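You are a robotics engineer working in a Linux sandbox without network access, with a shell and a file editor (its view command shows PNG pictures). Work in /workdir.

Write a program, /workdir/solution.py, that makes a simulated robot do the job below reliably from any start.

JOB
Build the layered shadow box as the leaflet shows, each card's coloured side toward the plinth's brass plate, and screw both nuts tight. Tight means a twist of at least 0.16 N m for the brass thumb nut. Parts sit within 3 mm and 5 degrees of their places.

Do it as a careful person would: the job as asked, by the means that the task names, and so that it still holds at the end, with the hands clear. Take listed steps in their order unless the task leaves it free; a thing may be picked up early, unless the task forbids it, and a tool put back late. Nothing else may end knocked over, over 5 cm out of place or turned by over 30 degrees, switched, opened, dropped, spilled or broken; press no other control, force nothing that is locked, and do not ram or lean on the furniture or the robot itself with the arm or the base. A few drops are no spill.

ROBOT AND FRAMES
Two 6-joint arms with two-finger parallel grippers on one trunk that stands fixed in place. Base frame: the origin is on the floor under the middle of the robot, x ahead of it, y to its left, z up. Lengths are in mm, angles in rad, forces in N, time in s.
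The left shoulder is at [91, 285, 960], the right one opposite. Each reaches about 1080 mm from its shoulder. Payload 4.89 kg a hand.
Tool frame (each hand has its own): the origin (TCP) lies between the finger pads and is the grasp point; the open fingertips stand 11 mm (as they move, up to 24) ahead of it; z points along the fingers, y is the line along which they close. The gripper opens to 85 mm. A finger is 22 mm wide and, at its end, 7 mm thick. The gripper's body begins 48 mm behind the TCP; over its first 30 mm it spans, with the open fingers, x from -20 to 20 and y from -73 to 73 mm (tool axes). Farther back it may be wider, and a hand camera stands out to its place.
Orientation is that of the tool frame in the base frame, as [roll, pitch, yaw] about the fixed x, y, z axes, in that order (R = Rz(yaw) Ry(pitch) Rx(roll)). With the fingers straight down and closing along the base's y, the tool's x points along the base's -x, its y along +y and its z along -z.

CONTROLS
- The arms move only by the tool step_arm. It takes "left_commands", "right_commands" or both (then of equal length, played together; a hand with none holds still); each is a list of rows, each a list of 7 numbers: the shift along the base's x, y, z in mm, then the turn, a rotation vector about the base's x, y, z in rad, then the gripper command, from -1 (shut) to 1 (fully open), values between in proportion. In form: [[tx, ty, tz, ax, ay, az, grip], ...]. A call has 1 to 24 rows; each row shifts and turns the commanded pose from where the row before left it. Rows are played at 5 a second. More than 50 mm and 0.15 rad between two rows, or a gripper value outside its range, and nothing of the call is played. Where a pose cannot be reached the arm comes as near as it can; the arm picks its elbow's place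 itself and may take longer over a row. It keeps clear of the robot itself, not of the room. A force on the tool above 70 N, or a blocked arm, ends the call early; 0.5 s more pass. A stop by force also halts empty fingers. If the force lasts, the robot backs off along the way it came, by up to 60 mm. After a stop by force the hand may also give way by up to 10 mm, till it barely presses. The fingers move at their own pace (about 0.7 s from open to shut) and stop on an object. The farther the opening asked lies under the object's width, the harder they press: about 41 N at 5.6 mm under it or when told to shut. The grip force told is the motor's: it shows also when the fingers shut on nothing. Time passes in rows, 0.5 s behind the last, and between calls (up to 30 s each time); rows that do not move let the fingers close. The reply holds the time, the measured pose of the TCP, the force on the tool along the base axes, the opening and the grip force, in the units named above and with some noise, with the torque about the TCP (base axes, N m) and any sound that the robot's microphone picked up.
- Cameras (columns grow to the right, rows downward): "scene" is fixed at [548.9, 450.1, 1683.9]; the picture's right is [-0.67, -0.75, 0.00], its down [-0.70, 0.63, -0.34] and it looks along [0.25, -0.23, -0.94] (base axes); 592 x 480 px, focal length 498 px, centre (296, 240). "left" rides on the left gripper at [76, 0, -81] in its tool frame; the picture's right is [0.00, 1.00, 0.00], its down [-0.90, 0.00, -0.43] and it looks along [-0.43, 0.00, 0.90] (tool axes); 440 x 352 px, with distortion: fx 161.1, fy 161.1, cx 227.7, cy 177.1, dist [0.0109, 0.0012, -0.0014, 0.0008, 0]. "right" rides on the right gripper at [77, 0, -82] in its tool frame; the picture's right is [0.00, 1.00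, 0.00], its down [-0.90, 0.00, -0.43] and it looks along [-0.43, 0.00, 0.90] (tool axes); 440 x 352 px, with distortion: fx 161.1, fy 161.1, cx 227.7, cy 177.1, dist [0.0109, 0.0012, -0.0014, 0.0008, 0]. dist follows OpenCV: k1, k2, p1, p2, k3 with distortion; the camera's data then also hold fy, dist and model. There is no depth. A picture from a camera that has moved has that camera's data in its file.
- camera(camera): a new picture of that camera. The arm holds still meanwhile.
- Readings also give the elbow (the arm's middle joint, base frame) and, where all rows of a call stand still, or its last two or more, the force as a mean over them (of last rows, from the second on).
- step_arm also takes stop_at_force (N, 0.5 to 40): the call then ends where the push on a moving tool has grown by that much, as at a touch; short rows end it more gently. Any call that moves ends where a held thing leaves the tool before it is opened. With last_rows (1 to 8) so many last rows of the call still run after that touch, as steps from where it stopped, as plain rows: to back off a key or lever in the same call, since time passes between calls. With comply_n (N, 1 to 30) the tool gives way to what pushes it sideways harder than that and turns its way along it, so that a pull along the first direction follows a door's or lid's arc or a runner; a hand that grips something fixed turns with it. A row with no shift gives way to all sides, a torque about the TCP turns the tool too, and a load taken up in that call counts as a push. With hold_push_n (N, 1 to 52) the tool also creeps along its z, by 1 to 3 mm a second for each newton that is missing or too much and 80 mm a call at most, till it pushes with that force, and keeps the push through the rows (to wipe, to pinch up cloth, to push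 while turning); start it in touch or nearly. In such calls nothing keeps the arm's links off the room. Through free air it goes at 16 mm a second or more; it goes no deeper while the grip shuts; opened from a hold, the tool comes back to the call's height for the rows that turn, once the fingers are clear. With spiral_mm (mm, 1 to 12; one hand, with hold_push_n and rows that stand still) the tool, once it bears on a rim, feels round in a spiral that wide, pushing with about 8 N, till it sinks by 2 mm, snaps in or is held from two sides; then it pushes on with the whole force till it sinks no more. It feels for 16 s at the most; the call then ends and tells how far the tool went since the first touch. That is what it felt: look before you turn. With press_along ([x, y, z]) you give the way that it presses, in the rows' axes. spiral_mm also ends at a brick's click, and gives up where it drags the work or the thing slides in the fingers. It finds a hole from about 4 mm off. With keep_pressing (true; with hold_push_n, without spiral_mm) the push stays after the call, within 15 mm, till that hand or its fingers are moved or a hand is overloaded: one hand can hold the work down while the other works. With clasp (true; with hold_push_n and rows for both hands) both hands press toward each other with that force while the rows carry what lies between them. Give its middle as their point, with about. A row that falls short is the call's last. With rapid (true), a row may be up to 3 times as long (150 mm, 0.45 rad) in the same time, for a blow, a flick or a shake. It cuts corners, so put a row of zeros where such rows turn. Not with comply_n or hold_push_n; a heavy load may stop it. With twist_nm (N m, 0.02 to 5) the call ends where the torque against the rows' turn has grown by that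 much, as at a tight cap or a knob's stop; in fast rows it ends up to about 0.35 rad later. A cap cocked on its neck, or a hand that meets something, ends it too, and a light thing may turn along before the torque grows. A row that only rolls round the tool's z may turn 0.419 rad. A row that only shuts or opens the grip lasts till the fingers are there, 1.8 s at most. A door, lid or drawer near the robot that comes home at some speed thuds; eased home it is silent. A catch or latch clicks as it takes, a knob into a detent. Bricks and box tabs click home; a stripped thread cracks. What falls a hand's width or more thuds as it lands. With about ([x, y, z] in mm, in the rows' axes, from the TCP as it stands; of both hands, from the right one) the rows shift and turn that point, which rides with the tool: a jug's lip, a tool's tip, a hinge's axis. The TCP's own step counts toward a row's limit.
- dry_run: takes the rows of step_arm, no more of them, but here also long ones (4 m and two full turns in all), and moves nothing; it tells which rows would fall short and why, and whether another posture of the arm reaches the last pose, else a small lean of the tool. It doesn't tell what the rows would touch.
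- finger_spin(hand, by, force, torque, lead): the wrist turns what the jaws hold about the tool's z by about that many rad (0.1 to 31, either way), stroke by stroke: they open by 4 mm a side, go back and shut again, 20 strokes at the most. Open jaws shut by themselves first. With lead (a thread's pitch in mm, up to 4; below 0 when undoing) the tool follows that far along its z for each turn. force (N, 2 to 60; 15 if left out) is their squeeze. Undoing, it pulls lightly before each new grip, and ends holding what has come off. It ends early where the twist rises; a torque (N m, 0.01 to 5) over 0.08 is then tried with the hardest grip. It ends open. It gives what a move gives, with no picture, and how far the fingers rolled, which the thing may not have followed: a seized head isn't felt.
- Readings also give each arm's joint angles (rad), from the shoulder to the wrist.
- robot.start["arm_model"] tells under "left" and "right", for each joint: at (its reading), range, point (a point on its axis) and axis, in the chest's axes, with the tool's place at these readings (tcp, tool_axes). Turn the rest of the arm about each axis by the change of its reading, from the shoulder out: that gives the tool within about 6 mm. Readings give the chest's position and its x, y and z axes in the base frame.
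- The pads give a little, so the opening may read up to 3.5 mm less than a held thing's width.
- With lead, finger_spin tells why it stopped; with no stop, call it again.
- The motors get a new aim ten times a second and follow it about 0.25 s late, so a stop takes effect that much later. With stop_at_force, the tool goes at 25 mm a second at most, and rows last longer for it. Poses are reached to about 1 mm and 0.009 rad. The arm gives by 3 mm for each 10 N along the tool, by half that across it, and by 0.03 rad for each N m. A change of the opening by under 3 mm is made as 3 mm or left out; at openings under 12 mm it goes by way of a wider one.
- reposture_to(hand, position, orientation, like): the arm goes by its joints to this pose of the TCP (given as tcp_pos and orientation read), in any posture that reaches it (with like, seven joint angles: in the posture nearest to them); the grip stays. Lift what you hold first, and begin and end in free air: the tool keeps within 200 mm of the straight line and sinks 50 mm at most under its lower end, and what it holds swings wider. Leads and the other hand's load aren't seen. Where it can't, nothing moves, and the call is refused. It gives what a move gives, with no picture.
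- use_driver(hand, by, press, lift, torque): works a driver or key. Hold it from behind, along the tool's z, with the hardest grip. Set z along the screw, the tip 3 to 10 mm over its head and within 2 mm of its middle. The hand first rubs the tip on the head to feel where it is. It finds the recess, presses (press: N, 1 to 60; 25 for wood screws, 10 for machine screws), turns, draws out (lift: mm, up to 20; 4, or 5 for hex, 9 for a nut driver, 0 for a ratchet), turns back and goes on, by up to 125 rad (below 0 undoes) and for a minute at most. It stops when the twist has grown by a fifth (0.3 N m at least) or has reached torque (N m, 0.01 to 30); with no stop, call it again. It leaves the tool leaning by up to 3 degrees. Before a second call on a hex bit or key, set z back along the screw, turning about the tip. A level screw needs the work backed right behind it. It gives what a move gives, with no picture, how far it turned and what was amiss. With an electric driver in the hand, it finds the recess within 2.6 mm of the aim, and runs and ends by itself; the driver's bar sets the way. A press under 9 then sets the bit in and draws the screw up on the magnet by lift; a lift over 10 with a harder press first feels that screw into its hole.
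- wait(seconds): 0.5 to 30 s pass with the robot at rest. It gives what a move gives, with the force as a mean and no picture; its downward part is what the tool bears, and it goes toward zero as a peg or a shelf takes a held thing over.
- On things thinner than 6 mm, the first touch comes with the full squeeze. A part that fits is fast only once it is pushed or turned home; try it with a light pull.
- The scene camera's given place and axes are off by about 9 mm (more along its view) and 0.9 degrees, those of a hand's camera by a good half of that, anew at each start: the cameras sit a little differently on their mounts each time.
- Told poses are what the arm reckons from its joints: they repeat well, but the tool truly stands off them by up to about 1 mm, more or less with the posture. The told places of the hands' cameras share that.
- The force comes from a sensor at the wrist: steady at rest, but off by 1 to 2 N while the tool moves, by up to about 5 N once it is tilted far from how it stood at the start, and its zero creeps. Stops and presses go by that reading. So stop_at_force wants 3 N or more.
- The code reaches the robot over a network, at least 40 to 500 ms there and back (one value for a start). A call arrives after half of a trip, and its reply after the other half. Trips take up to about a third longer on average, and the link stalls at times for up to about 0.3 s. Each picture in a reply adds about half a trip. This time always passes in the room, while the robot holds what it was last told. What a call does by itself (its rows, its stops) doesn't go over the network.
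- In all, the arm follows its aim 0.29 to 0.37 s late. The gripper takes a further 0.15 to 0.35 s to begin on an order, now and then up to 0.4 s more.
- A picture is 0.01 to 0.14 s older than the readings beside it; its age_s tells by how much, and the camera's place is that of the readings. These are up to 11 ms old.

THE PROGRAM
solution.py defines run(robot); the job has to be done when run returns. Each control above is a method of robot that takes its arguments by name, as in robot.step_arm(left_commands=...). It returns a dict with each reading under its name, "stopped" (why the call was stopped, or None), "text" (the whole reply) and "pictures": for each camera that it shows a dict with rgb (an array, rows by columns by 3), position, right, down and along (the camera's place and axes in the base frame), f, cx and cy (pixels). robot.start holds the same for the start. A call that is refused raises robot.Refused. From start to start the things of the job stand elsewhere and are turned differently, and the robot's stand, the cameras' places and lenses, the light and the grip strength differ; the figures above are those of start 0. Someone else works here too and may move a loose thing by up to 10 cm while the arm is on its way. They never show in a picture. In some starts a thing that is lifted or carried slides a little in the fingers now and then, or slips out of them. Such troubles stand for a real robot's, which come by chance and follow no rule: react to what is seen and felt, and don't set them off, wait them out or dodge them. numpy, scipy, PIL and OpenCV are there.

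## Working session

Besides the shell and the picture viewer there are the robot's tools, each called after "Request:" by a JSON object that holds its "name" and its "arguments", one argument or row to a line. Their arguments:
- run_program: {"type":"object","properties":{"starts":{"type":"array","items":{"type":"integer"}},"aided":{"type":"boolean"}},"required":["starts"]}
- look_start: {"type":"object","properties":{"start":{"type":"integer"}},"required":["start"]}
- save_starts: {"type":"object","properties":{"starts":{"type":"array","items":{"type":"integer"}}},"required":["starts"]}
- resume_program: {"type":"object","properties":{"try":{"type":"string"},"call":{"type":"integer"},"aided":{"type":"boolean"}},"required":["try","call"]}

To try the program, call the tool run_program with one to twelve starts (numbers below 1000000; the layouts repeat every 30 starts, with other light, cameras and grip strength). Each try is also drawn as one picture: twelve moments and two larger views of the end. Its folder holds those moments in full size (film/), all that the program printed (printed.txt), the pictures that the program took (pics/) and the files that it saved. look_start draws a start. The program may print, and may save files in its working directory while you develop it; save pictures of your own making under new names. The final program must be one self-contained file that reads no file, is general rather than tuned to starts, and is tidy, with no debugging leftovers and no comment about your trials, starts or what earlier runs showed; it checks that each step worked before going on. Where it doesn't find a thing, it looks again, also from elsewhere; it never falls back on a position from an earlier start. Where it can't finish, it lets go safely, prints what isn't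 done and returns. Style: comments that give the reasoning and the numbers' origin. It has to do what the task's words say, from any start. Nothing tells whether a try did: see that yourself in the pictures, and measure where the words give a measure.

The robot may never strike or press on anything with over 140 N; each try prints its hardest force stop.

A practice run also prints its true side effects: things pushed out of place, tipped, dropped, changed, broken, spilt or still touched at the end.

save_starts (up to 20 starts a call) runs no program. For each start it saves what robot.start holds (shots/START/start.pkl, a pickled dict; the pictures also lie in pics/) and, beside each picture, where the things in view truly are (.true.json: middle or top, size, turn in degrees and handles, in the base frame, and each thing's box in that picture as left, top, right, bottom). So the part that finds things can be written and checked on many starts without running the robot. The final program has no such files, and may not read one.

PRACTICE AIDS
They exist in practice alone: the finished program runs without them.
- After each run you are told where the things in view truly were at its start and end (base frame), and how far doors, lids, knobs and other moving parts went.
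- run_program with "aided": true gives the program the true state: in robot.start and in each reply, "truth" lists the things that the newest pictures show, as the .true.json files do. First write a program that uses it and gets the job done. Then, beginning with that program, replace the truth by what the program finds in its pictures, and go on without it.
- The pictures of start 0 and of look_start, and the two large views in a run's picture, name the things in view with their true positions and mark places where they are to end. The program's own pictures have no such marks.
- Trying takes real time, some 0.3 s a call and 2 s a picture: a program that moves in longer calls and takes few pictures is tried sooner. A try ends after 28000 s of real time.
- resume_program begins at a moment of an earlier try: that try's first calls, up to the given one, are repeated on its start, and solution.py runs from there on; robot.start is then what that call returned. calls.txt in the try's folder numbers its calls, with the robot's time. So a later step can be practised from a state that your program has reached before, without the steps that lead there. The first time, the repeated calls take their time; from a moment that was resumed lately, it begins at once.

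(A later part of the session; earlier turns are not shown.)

```bash
cd /workdir; cat src/b_sight.py
```

```text
# ------------------------------------------------------------------------------- looking

# A hand's camera in the tool's frame, and how far it may sit off that (mm and degrees).
CAMERA = shift(76, 0, -81) @ frame(np.zeros(3), (-0.431, 0, 0.902), Y)
MOUNT_SLACK = np.array([5, 5, 10, 0.6, 0.6, 0.6])

# What belongs to the board, in the board's frame: the cards' holders and the walls' pins.
HOLDERS = [(-70, 182), (0, 182), (70, 182), (140, 182), (5, -182), (72, -182), (140, -182)]
PINS = [(-68, -182), (-134, -182)]

# Eye, target and the picture's upward direction for a first round over the board, in its
# frame. They look in from three sides, which is what tells how the camera sits.
ROUND = [((-220, 110, 270), (20, 170, 40), -X), ((-20, 60, 300), (30, 200, 0), Y),
         ((-200, 0, 230), (60, 0, 10), -X), ((-20, -40, 300), (0, -190, 0), -Y),
         ((-220, -120, 270), (0, -170, 40), -X)]

STANDING = np.array([1, 1, 0, 0, 0, 0.6])       # the ways a thing can move, in mm and degrees
LOOSE = np.array([1, 1, 1, 0.8, 0.8, 0.8])
HALF_TURNS = turn(np.vstack([0 * X, X, Y, Z]), 180)

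# The ways a carried part can move between the pads.
IN_HAND = {"wall": (0.4, 1.5, 3, 1, 0.3, 0.3), "card": (1.5, 0.4, 3, 0.3, 2, 0.3),
           "roof": (1.5, 0.4, 3, 0.3, 1, 0.3), "nut": (1, 1, 1, 0, 0, 0)}
PLAY = (0.5, 0.5, 0.5, 0.3, 0.3, 0.3)           # of a wall or the roof on the rods

BORNE_OUT = 0.3         # share of an outline that pictures must bear out; chance gives about 0.1
BEYOND_DOUBT = 0.43     # a fallen part gives 0.5 or more, and a half-right match for it up to 0.4
BRASS_BORNE_OUT = 0.6   # the same for a nut's patch of brass, where a good match gives 0.9


def aim(eye, target, up, above=15):
    """The tool pose that shows the target so many degrees over the picture's middle, where
    the fingers do not cover it."""
    ahead = unit(np.asarray(target, float) - eye)
    return frame(eye, ahead, np.cross(ahead, up)) @ turn(X, -above) @ inv(CAMERA)


def distinct(poses, middle, cell=15):
    """The first of the poses for each place, to so many mm, and each rough direction."""
    keys = np.c_[(poses @ shift(middle))[:, :3, 3] / cell, 22 / cell * abs(poses[:, :3, 1])]
    return poses[np.sort(np.unique(np.rint(keys), axis=0, return_index=True)[1])]


def half_turns(thing):
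    """No turn, and half turns about the thing's middle and its x, y and z axes."""
    return shift(thing.middle) @ HALF_TURNS @ shift(-thing.middle)


class Sight:
    """Finds the things in the hands' pictures and keeps the world's poses up to date."""

    def __init__(self, world):
        self.world = world
        self.cameras = {"left": Camera(), "right": Camera()}
        self.dice = np.random.default_rng(0)
        self.fresh = None           # the thing that was last found from close by

    # -- taking pictures

    def look(self, hand="left"):
        world = self.world
        picture = world.robot.camera(camera=hand)["pictures"][hand]
        arms = Boxes.join([world.left.boxes(), world.right.boxes()])
        return View(picture, self.cameras[hand], Boxes(arms.frames[0], arms.half))

    def look_from(self, pose, hand="left"):
        arm = getattr(self.world, hand)
        arm.travel(pose, None if arm.load else 0.0)
        return self.look(hand)

    def look_at(self, points, blinds, nearest, earlier, fronts=None, hand="left"):
        """A picture from a free place that has most of these points in sight, is close to
        them, and is on another side than the earlier pictures. Flat things are looked at from
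        one of their fronts, whose lengths tell how good they are."""
        arm, target = getattr(self.world, hand), points.mean(0)
        around, steep, far = np.array(list(itertools.product(
            range(0, 360, 30), (15, 35, 55), nearest * np.array([1, 1.3, 1.65, 2.1])))).T
        ways = (turn(Z, around) @ turn(Y, steep))[:, :3, 2]
        eyes = target + far[:, None] * ways
        shown = np.array([(blinds.hit(eye, points - eye) > 0.98).mean() for eye in eyes])
        before = np.array([0 * Z] + [unit(view.pose[:3, 3] - target) for view in earlier])
        merit = shown ** 2 * (0.2 + norm(ways[:, None] - before, axis=2).min(1).clip(0, 0.7)) / far
        if fronts is not None:
            merit *= np.max([ways @ front for front in fronts], axis=0).clip(0, 0.7) ** 3
        ups = turn(Z, np.arange(5, 360, 45))[:, :3, 0]
        poses = np.array([aim(eye, target, up, 22) for eye in eyes for up in ups])
        effort = norm(poses[:, :3, :3] - arm.pose[:3, :3], axis=(1, 2))
        merit = np.repeat(merit, len(ups)) * (1 - 0.07 * effort) * (arm.spare(poses) > 3)
        best = np.argsort(-merit)[:min(300, np.count_nonzero(merit))]
        free = arm.laden(poses[best], 20.0).gap(self.world.obstacles(arm, arm.load)) > 15
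        for pose in poses[best[free]][:8]:
            with contextlib.suppress(NoWay):
                return [self.look_from(pose, hand)]
        return []

    def look_closely(self, thing, earlier=()):
        """Two pictures of the thing from new sides."""
        points, views = carry(thing.pose, OUTLINES[thing.name].point[::3]), []
        back, nearest = thing.pose[:3, 1], 140 if thing.kind == "nut" else 210
        fronts = (-back, 0.7 * back, 0.25 * Z) if thing.kind == "card" else None
        for _ in range(2):
            views += self.look_at(points + Z, self.blinds(thing), nearest, [*earlier, *views], fronts)
        return views

    # -- matching one thing

    def blinds(self, *without):
        """The boxes of all things but these and what is built on them."""
        gone = [part for thing in without for part in self.world.family(thing)]
        return Boxes.join([thing.boxes for thing in self.world.things if thing not in gone])

    def overlap(self, thing, poses):
        """How deep the thing would sink into others in these poses; pins and rods may be in holes."""
        others = self.blinds(thing)
        stout = others.half[:, :2].max(1) > 3
        return -SOLIDS[thing.kind].at(poses).gap(Boxes(others.frames[stout], others.half[stout]), 0.0)

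    def agreement(self, things, views):
        """From 0 to 1 for each point of these things' edges in sight, whether the pictures show an
        edge there, to within half a pixel and half a millimetre."""
        scores = [np.zeros(0)]
        for thing, view in itertools.product(things, views):
            blinds = Boxes.join([other.boxes for other in self.world.things if other is not thing])
            edges = view.edges(OUTLINES[thing.name], thing.pose[None], blinds)
            if len(edges.seen):
                offsets, clearness = view.offsets(edges, 1.5)
                leeway = 0.5 * np.hypot(1, view.focal / edges.seen[:, 2])
                scores.append(np.sqrt(clearness) * np.exp(-(offsets / leeway) ** 2))
        return np.concatenate(scores)

    def support(self, things, views):
        """The share of these things' edges in sight that the pictures bear out."""
        scores = self.agreement(things, views)
        return scores.sum() / max(len(scores), 25)

    def rater(self, thing, views, thinning=1):
        """A function that rates poses of the thing."""
        outline, blinds = OUTLINES[thing.name][::thinning], self.blinds(thing)
        return lambda poses, reach: merit_of(views, outline, poses, blinds, reach)

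    def rough_poses(self, thing, views):
        """Some quite different upright poses that put the thing where the views agree on its colour.

        Each 5 mm cell over the table gets the share of views that show the colour there. A
        pose is good if cells just inside its edges have a high share and those outside a low one.
        """
        if thing.kind == "nut":
            return self.brass_spots(thing, views)
        outline, blinds, dice = OUTLINES[thing.name], self.blinds(thing), self.dice
        shape = np.array([124, 128, 36])
        corner = self.world.one("table").place + (-210, -290, 0)
        cells = corner + 5.0 * np.indices(shape).reshape(3, -1).T
        votes, seen_by = np.zeros((2, len(cells)))
        for view in views:
            seen = carry(inv(view.pose), cells)
            shown = view.shows(seen, blinds)
            votes[shown] += likeness(view.colours(view.project(seen[shown])), lit(outline.paint[0, 0], 0.5))
            seen_by += shown
        share = votes / (seen_by + 0.7)
        spans = outline.span.reshape(-1, 3)
        odds = norm(spans, axis=1).clip(0, 10)
        some = dice.choice(len(spans), 70, p=odds / odds.sum())
        probes = np.vstack([outline.point[some // 2] + way * unit(spans[some]) for way in (4, -7)])

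        def rate(poses, _):
            points = probes @ poses[:, :3, :3].transpose(0, 2, 1) + (poses[:, None, :3, 3] - corner)
            index = np.clip(np.rint(points / 5).astype(int), 0, shape - 1)
            values = share.reshape(shape)[index[..., 0], index[..., 1], index[..., 2]]
            return values[:, :70].sum(1) - 0.6 * values[:, 70:].sum(1)

        count = 40000
        poses = turn(Z, dice.uniform(0, 360, count))
        # What lies loose has something under it, which rules out most of the cells.
        odds = share ** 4 * (abs(blinds.distance(cells)) < 130) + 1e-9
        anchors = np.einsum("nij,nj->ni", poses[:, :3, :3], dice.choice(probes[:70], count))
        poses[:, :3, 3] = dice.choice(cells, count, p=odds / odds.sum()) - anchors
        poses[:, 2, 3] = self.world.one("board").place[2]
        poses = distinct(poses[np.argsort(-rate(poses, 0))[:3000]], thing.middle)[:200]
        poses = climb(rate, poses, 12 * STANDING, thing.middle, dice)
        return distinct(poses[self.overlap(thing, poses) < 15], thing.middle)[:16]

    def match(self, thing, views, poses):
        """Put the thing, which stands upright or is in the hand, at its best match from these rough
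        poses; returns whether the pictures bear it out.

        The best matches are compared with their half turns, which look much alike.
        """
        if not len(poses):
            return False
        if thing.kind == "nut":
            return self.match_nut(thing, views, poses)
        held = thing is self.world.left.load
        slack, turns = 8 * (LOOSE if held else STANDING), half_turns(thing)[::1 if held else 3]
        rate = self.rater(thing, views, 1 + len(OUTLINES[thing.name].point) // 100)
        best = climb(rate, poses, slack, thing.middle, self.dice)[:2, None]
        poses = climb(self.rater(thing, views), (best @ turns).reshape(-1, 4, 4), slack / 3, thing.middle, self.dice)
        if thing.kind == "plinth":      # its outline does not tell front from back
            poses = poses @ HALF_TURNS[3 * (poses[:, :3, 0] @ thing.pose[:3, 0] < 0)]
        self.world.put(thing, poses[0])
        if not self.refit(thing, views, slack / 3, poses):
            return False
        if held:
            self.turn_right_way(thing, views)
        return held or self.overlap(thing, thing.pose[None])[0] < 8 and not self.on_leaflet(thing, thing.pose[None])[0]

    def on_leaflet(self, thing, poses):
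        """Whether the leaflet's drawings, which have edges everywhere, could pass for the thing."""
        return self.world.one("leaflet").boxes.distance((poses @ shift(thing.middle))[:, :3, 3]) < 35

    def turn_right_way(self, part, views):
        """With a card's rim in the same place, its window or its sun decides. The roof's outline
        does not tell its top from its underside."""
        poses = part.pose @ half_turns(part)
        if part.kind == "card":
            part.pose = poses[np.argmax(self.rater(part, views)(poses, 2.0) + poses[:, 2, 2])]
        elif part.kind == "roof" and part.pose[2, 2] < 0:
            part.pose = poses[1]

    def set_level(self, thing, views):
        """A thing that nearly stands on the board or the table does stand on it."""
        board = self.world.one("board")
        on_board = (abs(carry(inv(board.pose), thing.place)[:2]) < SOLIDS["board"].half[0, :2]).all()
        floor = (board if on_board else self.world.one("table")).place[2]
        if tilt_of(thing.pose) < 1.5 and abs(thing.place[2] - floor) < 4:
            middle = carry(thing.pose, thing.middle)
            thing.pose = frame((*middle[:2], floor), Z, thing.pose[:3, 0])
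            fit(views, [thing], {(thing,): 3 * STANDING}, self.world.things, (2, 1.5))

    # -- matching a nut

    def yellow(self, nut):
        """The boxes of what could pass for this nut: the leaflet has brass in its drawings."""
        world = self.world
        return Boxes.join([Boxes.of((-37, 37, -64, -61, 2, 18)).at(world.one("plinth").pose)] + [
            Boxes(thing.boxes.frames, thing.boxes.half + 1.5) for thing in world.things
            if thing.name in ("nut", "yellow card", "leaflet") and thing is not nut])

    def brass_around(self, nut, views, pose):
        return Brass(views, carry(pose, nut.middle), self.blinds(nut), self.yellow(nut))

    def brass_spots(self, nut, views):
        """Upright poses for the nut on what lies behind each brass patch in the pictures."""
        blinds, yellow, spots = self.blinds(nut), self.yellow(nut), [np.zeros((0, 4))]
        for view in views:
            _, _, sizes, middles = cv2.connectedComponentsWithStats(np.uint8(brass_shares(view) > 0.5))
            eye, rays = view.pose[:3, 3], view.rays(middles[1:])
            depth = blinds.hit(eye, rays).clip(0, 1000)
            area = sizes[1:, cv2.CC_STAT_AREA] * (depth / view.focal) ** 2      # all of it has 300 to 600
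            good = (area > 60) & (area < 1500) & (depth < 700) & (rays[:, 2] < -0.2)
            good &= np.minimum(yellow.hit(eye, rays) - 5, view.blinds.hit(eye, rays)) > depth
            heads = eye + (depth + NUT_HEAD / rays[:, 2])[:, None] * rays
            spots.append(np.c_[heads - NUT_HEAD * Z, abs(area - 550)][good])
        spots = np.vstack(spots)
        return distinct(shift(spots[np.argsort(spots[:, 3]), :3]), nut.middle)

    def match_nut(self, nut, views, poses):
        """Rest the nut upright at each of these places, and at the best one in all stances."""
        def rest(near, stances, slack):
            brass = self.brass_around(nut, views, near)
            ground = Ground(brass.place, self.blinds(nut))

            def rate(poses, _=None):
                merit = brass.rate(ground.rest(poses))
                return merit - abs(merit) * (0.1 * ground.wobble(poses) + 0.03 * (1 - poses[:, 2, 2]))

            poses = shift(brass.place) @ stances @ shift(-nut.middle)
            best = ground.rest(climb(rate, poses, slack, nut.middle, self.dice, 100)[:1])
            return rate(best)[0], brass.support(best[0]), best[0]

        upright = np.eye(4)[None]
        near = max((rest(pose, upright, 5 * STANDING) for pose in poses[:12]), key=first)[2]
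        # On level ground it can also lean on its collar, lie on its side or lie on its head.
        stances = turn(Z, np.arange(0, 850, 45)[:17]) @ turn(Y, np.repeat((40, 90, 180), (8, 8, 1)))
< truncated lines 276-506 >
...     # Among many look-alike edges, a match off the likeliest pose has to be clearly better.
            support = self.support(self.landmarks(part), views)
            moved = norm(carry(part.pose, part.middle) - carry(starts[0], part.middle))
            return support - 0.07 * np.clip(moved / 2.5 - 1, 0, 1), support, [thing.pose for thing in things]

        begun = [thing.pose for thing in things]
        world.put(part, starts[0])
        fits = [verdict()]
        for start in starts:
            restore(begun)
            world.put(part, start)
            fit(views, marks, loose, world.things, reaches)
            fits.append(verdict())
        _, support, poses = max(fits, key=first)
        restore(poses if support > BORNE_OUT else begun)
        return support > BORNE_OUT

    def rivals(self, thing, views):
        """Poses to compare with the thing's. A card may lean either way in its holder, a wall
        looks much the same when turned round, and a plinth or roof that has been pushed along
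        its own edges still matches in part."""
        if thing.kind == "card":
            return frame(thing.place, Z, thing.pose[:3, 0]) @ turn(X, (-4, 4))
        if thing.kind == "wall":
            return [thing.pose @ half_turns(thing)[3]]
        if thing.kind not in ("plinth", "roof"):
            return []
        top = next((part for part in self.world.family(thing) if part.kind == "roof"), thing)
        rate = self.rater(top, views, 1 + len(OUTLINES[top.name].point) // 100)
        twists = self.dice.uniform(-1, 1, (600, 6)) * (1, 1, 0, 0, 0, 0.3) * (self.dice.random((600, 6)) < 0.7)
        starts = top.pose @ nudge(twists * self.dice.choice((15, 50), (600, 1)))
        best = climb(rate, starts[np.argsort(-rate(starts, 4.0))[:8]], 4 * STANDING, top.middle, self.dice)
        return best[:2] @ inv(top.pose) @ thing.pose

    def still_there(self, thing, views):
        """Follow a shift of the thing; returns whether it is in sight near where it was."""
        # A card's foot stays in its holder, but it may lean by 4 degrees.
        slack = (1, 0.5, 0, 1.5, 0, 0.3) if thing.kind == "card" else 2.5 * STANDING
        starts = np.array([thing.pose, *self.rivals(thing, views)])
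        return self.refit(thing, views, slack, starts, (5, 3, 2, 1.5, 1.5))

    def confirm(self, thing):
        """Look once more before the fingers go down; returns whether they may.

        The view from just over the fingers may be poor. So a thing that has only now been found
        from close by is trusted: the fingers will feel if it is gone.
        """
        thing = self.world.one("plinth") if thing in self.world.built else thing
        fresh, self.fresh, before = self.fresh, None, thing.pose
        if self.still_there(thing, [self.look()]):
            return max(map(norm, between(before, thing.pose))) < 8
        return thing is fresh

    def find_again(self, thing, *guesses):
        """Look closely at each of the poses that the thing may have, and failing that hunt for it."""
        views, self.fresh = [], thing
        for pose in guesses:
            self.world.put(thing, pose)
            close = self.look_closely(thing)
            views += close
            if thing.kind == "nut":
                found = close and self.match(thing, close, pose[None])
            else:
                found = not self.world.astray(thing) and self.still_there(thing, close)
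            if found:
                return
            self.world.put(thing, pose)
        if len(self.world.family(thing)) > 1:
            # The box cannot have gone far, and the fingers will feel if it is not where it was.
            self.hunt(thing, views, [thing.pose], patience=2)
            return
        if thing.kind not in SLABS:
            found = self.hunt(thing, views, guesses)
        else:       # a roof that has not been dropped is likely to have been pushed aside
            found = (thing.kind == "roof" and thing.dropped is None and self.hunt(thing, views, patience=2)
                     or Fallen(self, thing).hunt(views))
        if not found:
            raise GiveUp(f"the {thing.name} is nowhere to be seen")

    def measure_hold(self):
        """See with the right camera how a part sits in the left hand, whichever way that is."""
        arm, views = self.world.left, []
        part = arm.load
        points = carry(part.pose, OUTLINES[part.name].point[::3])
        face = -(part.pose @ SLABS[part.kind][0])[:3, 1]
        fingers = gripper_boxes(arm.opening).at(arm.pose)
        for _ in range(2):
            views += self.look_at(points, Boxes.join([self.blinds(part), fingers]), 230, views,
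                                  [face * np.sign(face[2] + 0.6)], "right")
        if not views:
            raise NoWay("the right camera has no place to look from")
        # The arm's small errors differ from those at its post, so these pictures get their own fit.
        views[0].camera = views[-1].camera = Camera()
        self.calibrate_right(views)
        tips = arm.pose @ shift(fingertip(0) * Z)
        swung = tips @ turn(Y, np.arange(-40, 41, 8)) @ inv(tips) @ part.pose
        if not self.match(part, views, swung):
            part.pose = arm.pose @ arm.hold
            raise Trouble(f"it cannot be seen how the {part.name} sits in the fingers")
        holds = inv(arm.pose) @ part.pose[None]
        if part.name in ("clear pane", "roof"):     # their outlines are the same after any half turn
            holds = holds @ half_turns(part)
        arm.hold = holds[np.argmin(norm((holds - arm.hold)[:, :3, :3], axis=(1, 2)))]
        part.pose = arm.pose @ arm.hold

    def check_load(self):
        """See how far the load has slid in the fingers, and where the plinth stands; returns
        whether the plinth is in sight."""
        arm = self.world.left
        load, views = arm.load, self.views_of(arm.load)
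        slides = shift(0, 0, -np.arange(0, 4 if load.kind == "nut" else 16, 4))
        slid = np.array([load.pose, *(slides @ arm.pose @ arm.first_hold)])
        plinth = self.world.one("plinth")
        before, in_sight = plinth.pose, self.still_there(plinth, views)
        if load.kind == "roof" and max(map(norm, between(before, plinth.pose))) < 4:
            self.world.put(plinth, before)      # in the roof's shade it looks 1 to 2 mm farther off
        if self.refit(load, views, IN_HAND[load.kind], slid):
            arm.hold = inv(arm.pose) @ load.pose
        return in_sight

    def height_over_seat(self, part, seat):
        """Note the part as built; returns how high it looks to stand over its seat, or infinity
        if it is not seen there."""
        world, plinth = self.world, self.world.one("plinth")
        world.built[part], part.pose = seat, plinth.pose @ seat
        starts = shift(0, 0, np.arange(0, 25, 5)) @ part.pose
        found = self.refit(part, self.views_of(part), (0.5, 0.5, 3, 0.7, 0.7, 0.3), starts)
        height = part.place[2] - (plinth.pose @ seat)[2, 3]
        world.put(plinth, plinth.pose)
        return height if found else np.inf


class Fallen:
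    """The search for a wall, a card or the roof that may lie in any way."""

    def __init__(self, sight, part):
        self.sight, self.world, self.part = sight, sight.world, part
        self.slab, self.size = SLABS[part.kind]
        self.lost = part.pose if part.dropped is None else part.dropped
        self.bed = self.blinds = self.toppled = None

    def take_stock(self, views):
        """Follow the cards that the part may have pushed aside, and see where it can rest."""
        world, place = self.world, carry(self.lost, self.part.middle)
        self.part.pose = shift(-1000 * Z) @ self.lost       # where it hides nothing
        for card in world.all("card"):
            if card is not self.part and card not in world.built and norm(card.place - place) < 220:
                self.sight.still_there(card, views)
        self.blinds = self.sight.blinds(self.part)
        self.bed = Bed(self.part.kind, np.array([*place[:2], world.one("board").place[2]]), self.blinds)
        self.toppled = np.concatenate([self.toppled_poses(10000) for _ in range(30)])

    def unexplained(self, views):
        """The views without the edges that all other things account for."""
        dash = np.array([[6], [-6]])
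        lines = [carry(other.pose, OUTLINES[other.name].point[:, None] + dash * OUTLINES[other.name].tangent[:, None])
                 for other in self.world.things if other is not self.part]
        return [view.ignoring(np.concatenate(lines), self.blinds) for view in views]

    def odds(self, poses, play=8.0):
        """From 0 to 1, how well the part can rest in these poses. It is seldom out of balance, but
        may be wedged in a slot. It has to touch something, and ends up within 200 mm of its fall."""
        overhang = self.bed.overhang(poses, play)
        away = norm(((poses - self.lost) @ shift(self.part.middle))[:, :2, 3], axis=1)
        return ((overhang < 90) * (away < 200) * (1 - np.clip(overhang / 60, 0, 0.25))
                * (1 - 0.15 * self.sight.on_leaflet(self.part, poses)))

    def rater(self, views, thinning):
        plain = self.sight.rater(self.part, views, thinning)

        def rate(poses, reach):
            merit = plain(poses, reach)
            return merit - abs(merit) * (2 * (1 - self.odds(poses, 2 + 2 * reach)) + 0.04 * (1 - poses[:, 2, 2]))

        return rate

    def toppled_poses(self, count):
        """Of so many random poses, those in which the part can rest. Most are toppled straight
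        over its foot, and the others are turned at will."""
        dice, lost = self.sight.dice, self.lost @ self.slab
        wide, turned, rolled, any_way, flat = dice.random((5, count)) < np.c_[[0.7, 0.5, 0.4, 0.15, 0.04]]
        ways = dice.normal(0, 15 + 35 * wide, (3, count)).T + dice.normal(0, 30, (count, 1)) * lost[:3, 1]
        yaw = yaw_of(lost) + dice.normal(0, 3 + 15 * turned + 100 * any_way)
        tilt = np.where(flat, dice.choice((-90, 90), count), dice.uniform(-105, 105, count))
        roll = dice.normal(0, 12, count) * rolled + 90 * dice.integers(0, 4, count) * any_way
        poses = shift(lost[:3, 3] + ways) @ turn(Z, yaw) @ turn(X, tilt) @ turn(Y, roll) @ inv(self.slab)
        poses = self.bed.rest(poses)
        poses = poses[self.bed.overhang(poses, 6.0) < 3]
        return poses[self.sight.overlap(self.part, poses) < 8]

    def framed_poses(self, views):
        """Poses that put one of the part's two large faces on edges in these pictures."""
        outline, poses = OUTLINES[self.part.name], []
        size = np.ptp(carry(inv(self.slab), outline.point), axis=0)
        for paint, halves in zip(outline.paint[0], (HALF_TURNS[::2], HALF_TURNS[1::2])):
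            faces = np.concatenate([view.oblongs(view.strokes(paint, self.lost[:3, 3]), size[0], size[2])
                                    for view in views])
            faces = faces[norm(faces[:, :3, 3] - self.lost[:3, 3], axis=1) < 260]
            keys = np.c_[faces[:, :3, 3] / 6, 10 * faces[:, :3, 1], 5 * abs(faces[:, :3, 0])]
            faces = faces[np.unique(np.rint(keys), axis=0, return_index=True)[1]]
            poses.append((faces[:, None] @ halves).reshape(-1, 4, 4) @ inv(self.slab))
        poses = np.concatenate(poses)
        return np.concatenate([some[(self.odds(some, 15.0) > 0.7) & (self.sight.overlap(self.part, some) < 15)]
                               for some in np.array_split(poses, len(poses) // 2000 + 1)])

    def candidates(self, views):
        """Some quite different poses in which the part may lie."""
        part, thinning = self.part, 1 + len(OUTLINES[self.part.name].point) // 40
        rate, best = self.sight.rater(part, views, thinning), [self.lost[None]]
        for poses in (self.framed_poses(views[-3:]), self.toppled):
            if len(poses):
                merit = np.concatenate([rate(some, 3.5) for some in np.array_split(poses, len(poses) // 2000 + 1)])
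                best.append(distinct(poses[np.argsort(-merit)[:400]], part.middle, 8)[:50])
        poses = climb(self.rater(views, thinning), np.concatenate(best), 4 * LOOSE, part.middle, self.sight.dice)
        return distinct(poses, part.middle, 10)[:24]

    def sharpest(self, views, poses):
        """The poses fitted to the pictures, those first that most edges bear out beyond chance."""
        part, sight, fits = self.part, self.sight, []
        for part.pose in poses:
            fit(views, [part], {(part,): 3 * LOOSE}, self.world.things)
            # Seen edge-on, all of a card's outline falls on a single line.
            across = (part.pose @ self.slab)[:3, 1]
            merit = sum(np.clip(4 * abs(unit(view.pose[:3, 3] - part.place) @ across), 0.3, 1)
                        * (sight.agreement([part], [view]) - 0.18).sum() for view in views)
            fits.append((merit - 2 * abs(merit) * min(1 - self.likelihood(), 0.4), part.pose))
        return np.array([pose for _, pose in sorted(fits, key=first, reverse=True)])

    def likelihood(self):
        return self.odds(self.part.pose[None])[0] * (self.sight.overlap(self.part, self.part.pose[None])[0] < 12)

    def match(self, views, rivals):
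        """Put the part at its best match, which is sought in the newest pictures and judged by all.
        Returns the best few."""
        part, views = self.part, self.unexplained(views)
        poses = self.sharpest(views[-6:], self.candidates(views[-6:]))
        turned = (poses[:2, None] @ half_turns(part)[1:]).reshape(-1, 4, 4)
        poses = distinct(self.sharpest(views, np.array([*rivals, *poses[:4], *turned])), part.middle, 6)[:3]
        part.pose = poses[0]
        self.sight.turn_right_way(part, views)
        self.sight.set_level(part, views)
        return poses

    def hunt(self, views):
        """Returns whether the part is found. It may show little from any one side, so pictures from
        all round alternate with close ones of the best match."""
        part, sight, across = self.part, self.sight, (self.lost @ self.slab)[:3, 1]
        part.pose, views, rivals = self.lost, list(views), []
        scan = sight.scanning(part, views, 170, 270, (across, -across, 0.6 * Z))
        for attempt in range(5):
            for _ in range(2 if attempt else 4):
                next(scan)
            if not attempt:
                self.take_stock(views)
            rivals = self.match(views, rivals)
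            looked_at, close = part.pose, sight.look_closely(part, views[-4:])
            views += close
            rivals = self.match(views, rivals)
            # The longer the best match stands up to new pictures, the less support it needs.
            sure = self.likelihood() * sight.support([part], self.unexplained(close))
            if norm(carry(part.pose - looked_at, part.middle)) < 30 and sure > BEYOND_DOUBT - 0.05 * attempt:
                return True
        return False
```

```bash
cd /workdir; sed -n 274,510p src/b_sight.py
```

```text
        # On level ground it can also lean on its collar, lie on its side or lie on its head.
        stances = turn(Z, np.arange(0, 850, 45)[:17]) @ turn(Y, np.repeat((40, 90, 180), (8, 8, 1)))
        standing, askew = rest(near, upright, 2 * STANDING), rest(near, stances, np.array([3, 3, 3, 15, 15, 0]))
        # A little tilt always fits a little better, as it makes up for small errors.
        _, support, nut.pose = askew if tilt_of(askew[2]) > 12 and askew[0] > 1.02 * standing[0] else standing
        return support > BRASS_BORNE_OUT

    # -- searching

    def scanning(self, thing, views, radius, nearest, fronts=None):
        """Adds a picture to the views at each turn: of the place nearest to the thing's present
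        one, and within this radius of it, that has not been seen from two sides yet."""
        place, blinds = thing.place, self.blinds(thing)
        grid = np.array(list(itertools.product(range(-190, 280, 20), range(-270, 340, 20), [18])))
        spots = carry(self.world.one("table").pose, grid)
        spots = spots[(blinds.distance(spots) > 8) & np.isinf(blinds.hit(spots, 0 * spots + Z))]
        away, looks = norm((spots - place)[:, :2], axis=1), np.zeros(len(spots))
        counted = 0
        while True:
            for view in views[counted:]:
                looks += view.shows(carry(inv(view.pose), spots), blinds)
            counted, within = len(views), away < away.min() + radius
            unseen = np.flatnonzero(within & (looks <= max(looks[within].min(), 1)))
            near = norm(spots[unseen, None] - spots[unseen], axis=2) < 100
            focus = np.argmax(np.sqrt(near.sum(1)) / (100 + away[unseen]))
            views += self.look_at(spots[unseen[near[focus]]], blinds, nearest, views[-3:], fronts)
            looks += 2 * (norm(spots - spots[unseen[focus]], axis=1) < 30)      # it may be out of all sight
            yield

    def hunt(self, thing, views, guesses=(), patience=12):
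        """Search these pictures, and then more of them, for a nut or for a thing that stands
        upright. Returns whether it is found."""
        last, views, close = thing.pose, list(views), []
        # A large part that is lost may stick up anywhere, so the hand keeps its distance.
        scan = self.scanning(thing, views, np.inf, 220 if thing.kind == "nut" else 320)
        for left in range(patience, -1, -1):
            if len(views) > 1 and self.match(thing, views[-14:], np.array(
                    [*guesses, *self.rough_poses(thing, views[-14:])])):
                close = self.look_closely(thing, close)
                if close and self.match(thing, close, thing.pose[None]):
                    return True
                views += close
            self.world.put(thing, last)
            if left:
                next(scan)
        return False

    def find_nuts(self, views, patience):
        """Look for the nuts that have not been found yet."""
        world = self.world
        while len(world.all("nut")) < 2:
            nut = Thing("nut", "nut", world.one("board").pose)
            if not self.hunt(nut, views, patience=patience):
                return
            world.things.append(nut)

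    # -- the first look round

    def find_board(self, view):
        """The board lies on a table about 740 high, somewhere before the left arm. What stands
        on it is not known yet and hides much of its edge, so the table's edge is matched too."""
        world = self.world
        world.things = []
        outline = OUTLINES["board"] + OUTLINES["table"]
        outline.point[len(OUTLINES["board"].point):, 2] -= BOARD_THICKNESS
        nothing = self.blinds()

        def rate(poses, reach):
            return evidence([view], outline, poses, nothing, reach)[0]

        x, y, yaw = self.dice.uniform((650, 50, -20), (950, 500, 20), (4000, 3)).T
        poses = shift(x, y, 740 + BOARD_THICKNESS) @ turn(Z, yaw)
        poses = poses[np.argsort(-rate(poses, 8.0))[:20]]
        board = climb(rate, poses, np.array([20, 20, 0, 0, 0, 3]), 0 * Z, self.dice)[0]
        holders = [board @ shift(x, y, 0) @ turn(Z, 90) for x, y in HOLDERS]
        world.things = [
            Thing("board", "board", board), Thing("table", "table", board @ shift(-BOARD_THICKNESS * Z)),
            Thing("leaflet", "leaflet", board @ shift(188.5, 0, -BOARD_THICKNESS) @ turn(Y, -60)),
            *(Thing("holder", "holder", pose) for pose in holders),
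            *(Thing("pin", "pin", board @ shift(x, y, 0)) for x, y in PINS),
            *(Thing(name, "card", pose) for name, pose in zip(LAYERS, holders))]
        return merit_of([view], OUTLINES["board"], board[None], self.blinds(world.one("board")))[0] > 0

    def balance(self, views):
        """Take the camera's colour cast and brightness from the lit parts of the board."""
        board = self.world.one("board")
        blinds = self.blinds(board)
        colours = [view.beside(view.edges(OUTLINES["board"], board.pose[None], blinds), 6)[0] for view in views]
        views[0].camera.white = views[0].camera.white * np.percentile(np.vstack(colours), 65, axis=0)

    def adjust(self, views, things, reaches):
        """Fit the camera's seat and these things to the pictures, all together."""
        world = self.world
        loose = {(views[0].camera,): MOUNT_SLACK,
                 (world.one("board"), *world.all("holder"), *world.all("pin"), *world.all("card")): 8 * STANDING,
                 (world.one("table"), world.one("leaflet")): 8 * STANDING}
        for thing in things:
            if thing.kind in ("plinth", "roof", "wall", "card"):
                loose[thing,] = (4, 0, 0, 0, 0, 0) if thing.kind == "card" else 4 * STANDING
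        fit(views, things, loose, world.things, reaches)

    def calibrate(self):
        """Find the board and how the left camera sits; returns the pictures taken for it."""
        world, camera = self.world, self.cameras["left"]
        for y in (300, 180, 380):
            views = [self.look_from(aim(np.array([570.0, y, 1160]), (800, y, 750), -X))]
            if not self.find_board(views[0]):
                continue
            board = world.one("board").pose
            views += [self.look_from(aim(carry(board, eye), carry(board, target), up))
                      for eye, target, up in ROUND]
            # A fit that took wrong edges for the board's is begun anew from another guess.
            for _ in range(6):
                self.balance(views[:1])
                self.adjust(views, world.things[:3], (12, 10, 8, 6, 4, 3))
                self.balance(views)
                if self.support(world.things[:1], views) > 0.45:
                    return views
                camera.pose = nudge(MOUNT_SLACK * self.dice.normal(size=6))
                self.find_board(views[0])
        raise GiveUp("the board is not in sight")

    def sort_cards(self, views):
        """Tell which card stands in which holder, and which way it faces."""
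        cards = self.world.all("card")
        poses = np.array([[card.pose @ half @ shift(along * X) for half in HALF_TURNS[::3]
                           for along in range(-12, 13, 4)] for card in cards])
        merit = np.array([[merit_of(views, OUTLINES[name], row, blinds) for name in LAYERS]
                          for row, blinds in zip(poses, map(self.blinds, cards))])
        for slot, layer in zip(*linear_sum_assignment(-merit.max(2))):
            cards[layer].pose = poses[slot, merit[slot, layer].argmax()]

    def face_plinth(self, views):
        """Turn the plinth's frame so that its -y face is the one with the brass plate."""
        plinth = self.world.one("plinth")
        plate = np.array([(x, -63, z) for x in range(-28, 29, 4) for z in (8, 12)])
        blinds, views = self.blinds(plinth), list(views)
        for attempt in range(5):
            votes = 0.0
            for view, (sign, half) in itertools.product(views, zip((1, -1), HALF_TURNS[::3])):
                seen = carry(inv(view.pose) @ plinth.pose @ half, plate)
                squarely = unit(carry(inv(plinth.pose @ half), view.pose[:3, 3]) - plate[0])[1] < -0.4
                colours = view.colours(view.project(seen[view.shows(seen, blinds) & squarely]))
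                # Blue over green is about 0.5 in brass and 0.85 in walnut.
                votes += sign * np.clip((0.72 - colours[:, 2] / colours[:, 1]) / 0.1, -1, 1).sum()
            if abs(votes) > 15:
                plinth.pose = plinth.pose @ HALF_TURNS[0 if votes > 0 else 3]
                return
            side = plinth.pose @ HALF_TURNS[3 * (attempt % 2)]
            views += self.look_at(carry(side, plate - 2 * Y), self.blinds(), 200, views[-2:], [-side[:3, 1]])
        raise GiveUp("the plinth's brass plate is not in sight")

    def survey(self):
        """Find everything. Each thing found tells what hides what, so the large ones go first."""
        world = self.world
        views = self.calibrate()
        self.sort_cards(views)
        known, middle, options = world.things, world.one("board").pose, []
        # The plinth and the roof can pass for each other, so either is tried first.
        for kinds in itertools.permutations(("plinth", "roof")):
            world.things = list(known)
            for thing in (Thing(kind, kind, middle) for kind in kinds):
                if self.match(thing, views, self.rough_poses(thing, views)):
                    world.things.append(thing)
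            options.append((sum(self.support([thing], views) for thing in world.things[len(known):]),
                            world.things))
        world.things = max(options, key=first)[1]
        for kind in [kind for kind in ("plinth", "roof") if not world.all(kind)] + ["wall", "wall"]:
            thing = Thing(kind, kind, middle)
            if not (self.match(thing, views, self.rough_poses(thing, views))
                    or self.hunt(thing, views)):
                raise GiveUp(f"the {kind} is nowhere to be seen")
            world.things.append(thing)
        self.adjust(views, world.things, (3, 2, 1.5, 1.5))
        self.face_plinth(views)
        self.find_nuts(views, 3)        # one that hides behind a card shows once the cards are in

    # -- keeping track

    @property
    def post(self):
        """From where the right camera watches the box's front. Held upright, it would bring the
        wrist's last joint to its end."""
        place = self.world.one("plinth").place
        return aim(place + (-320, -110, 190), place + (0, 0, 130), Z + 0.8 * Y, 20)

    def watch(self):
        if norm(between(self.world.right.pose, self.post)[0]) > 15:
            self.world.right.travel(self.post)
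        return self.look("right")

    def calibrate_right(self, views):
        """Find how the right camera sat for these pictures, by what the left one has found."""
        world, camera = self.world, views[0].camera
        white, fits = camera.white, []
        things = [thing for thing in world.things if thing.kind != "nut" and thing is not world.left.load]
        for guess in range(5):
            camera.pose, camera.white = nudge(min(guess, 1) * MOUNT_SLACK * self.dice.normal(size=6)), white
            self.balance(views)
            fit(views, things, {(camera,): MOUNT_SLACK}, world.things, (8, 6, 4, 3, 2, 1.5))
            self.balance(views)
            fits.append((self.support(things, views), camera.pose, camera.white))
        _, camera.pose, camera.white = max(fits, key=first)

    def views_of(self, part):
        """The left camera has a card edge-on, and the roof hides the box from it."""
        return [self.watch(), self.look()] if part.kind in ("card", "roof") else [self.look()]

    def landmarks(self, thing):
        """The thing, and of the box on a plinth what has clear edges: the cards stand in shade."""
        return [part for part in self.world.family(thing) if part is thing or part.kind in ("wall", "roof")]

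    def refit(self, part, views, slack, starts, reaches=(3, 2, 1.5, 1.5)):
        """Fit the part from each of these poses, the likeliest first, and keep the best fit if
        the pictures bear it out; returns whether they do. A built part is fitted with the plinth."""
        world = self.world
        if part.kind == "nut":
            brass = self.brass_around(part, views, starts[len(starts) // 2])
            best = climb(brass.rate, starts, np.array(slack), part.middle, self.dice)[0]
            found = brass.support(best) > BRASS_BORNE_OUT
            part.pose = best if found else part.pose
            return found
        base = world.one("plinth") if part in world.built else part
        things, marks = world.family(base), list(dict.fromkeys([part, *self.landmarks(base)]))
        loose = {(mark,): PLAY for mark in marks if mark is not base}
        loose.update({tuple(things): 2 * STANDING, tuple(world.family(part)): slack})

        def restore(poses):
            for thing, pose in zip(things, poses):
                thing.pose = pose

        def verdict():
            # Among many look-alike edges, a match off the likeliest pose has to be clearly better.
            support = self.support(self.landmarks(part), views)
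            moved = norm(carry(part.pose, part.middle) - carry(starts[0], part.middle))
            return support - 0.07 * np.clip(moved / 2.5 - 1, 0, 1), support, [thing.pose for thing in things]
```

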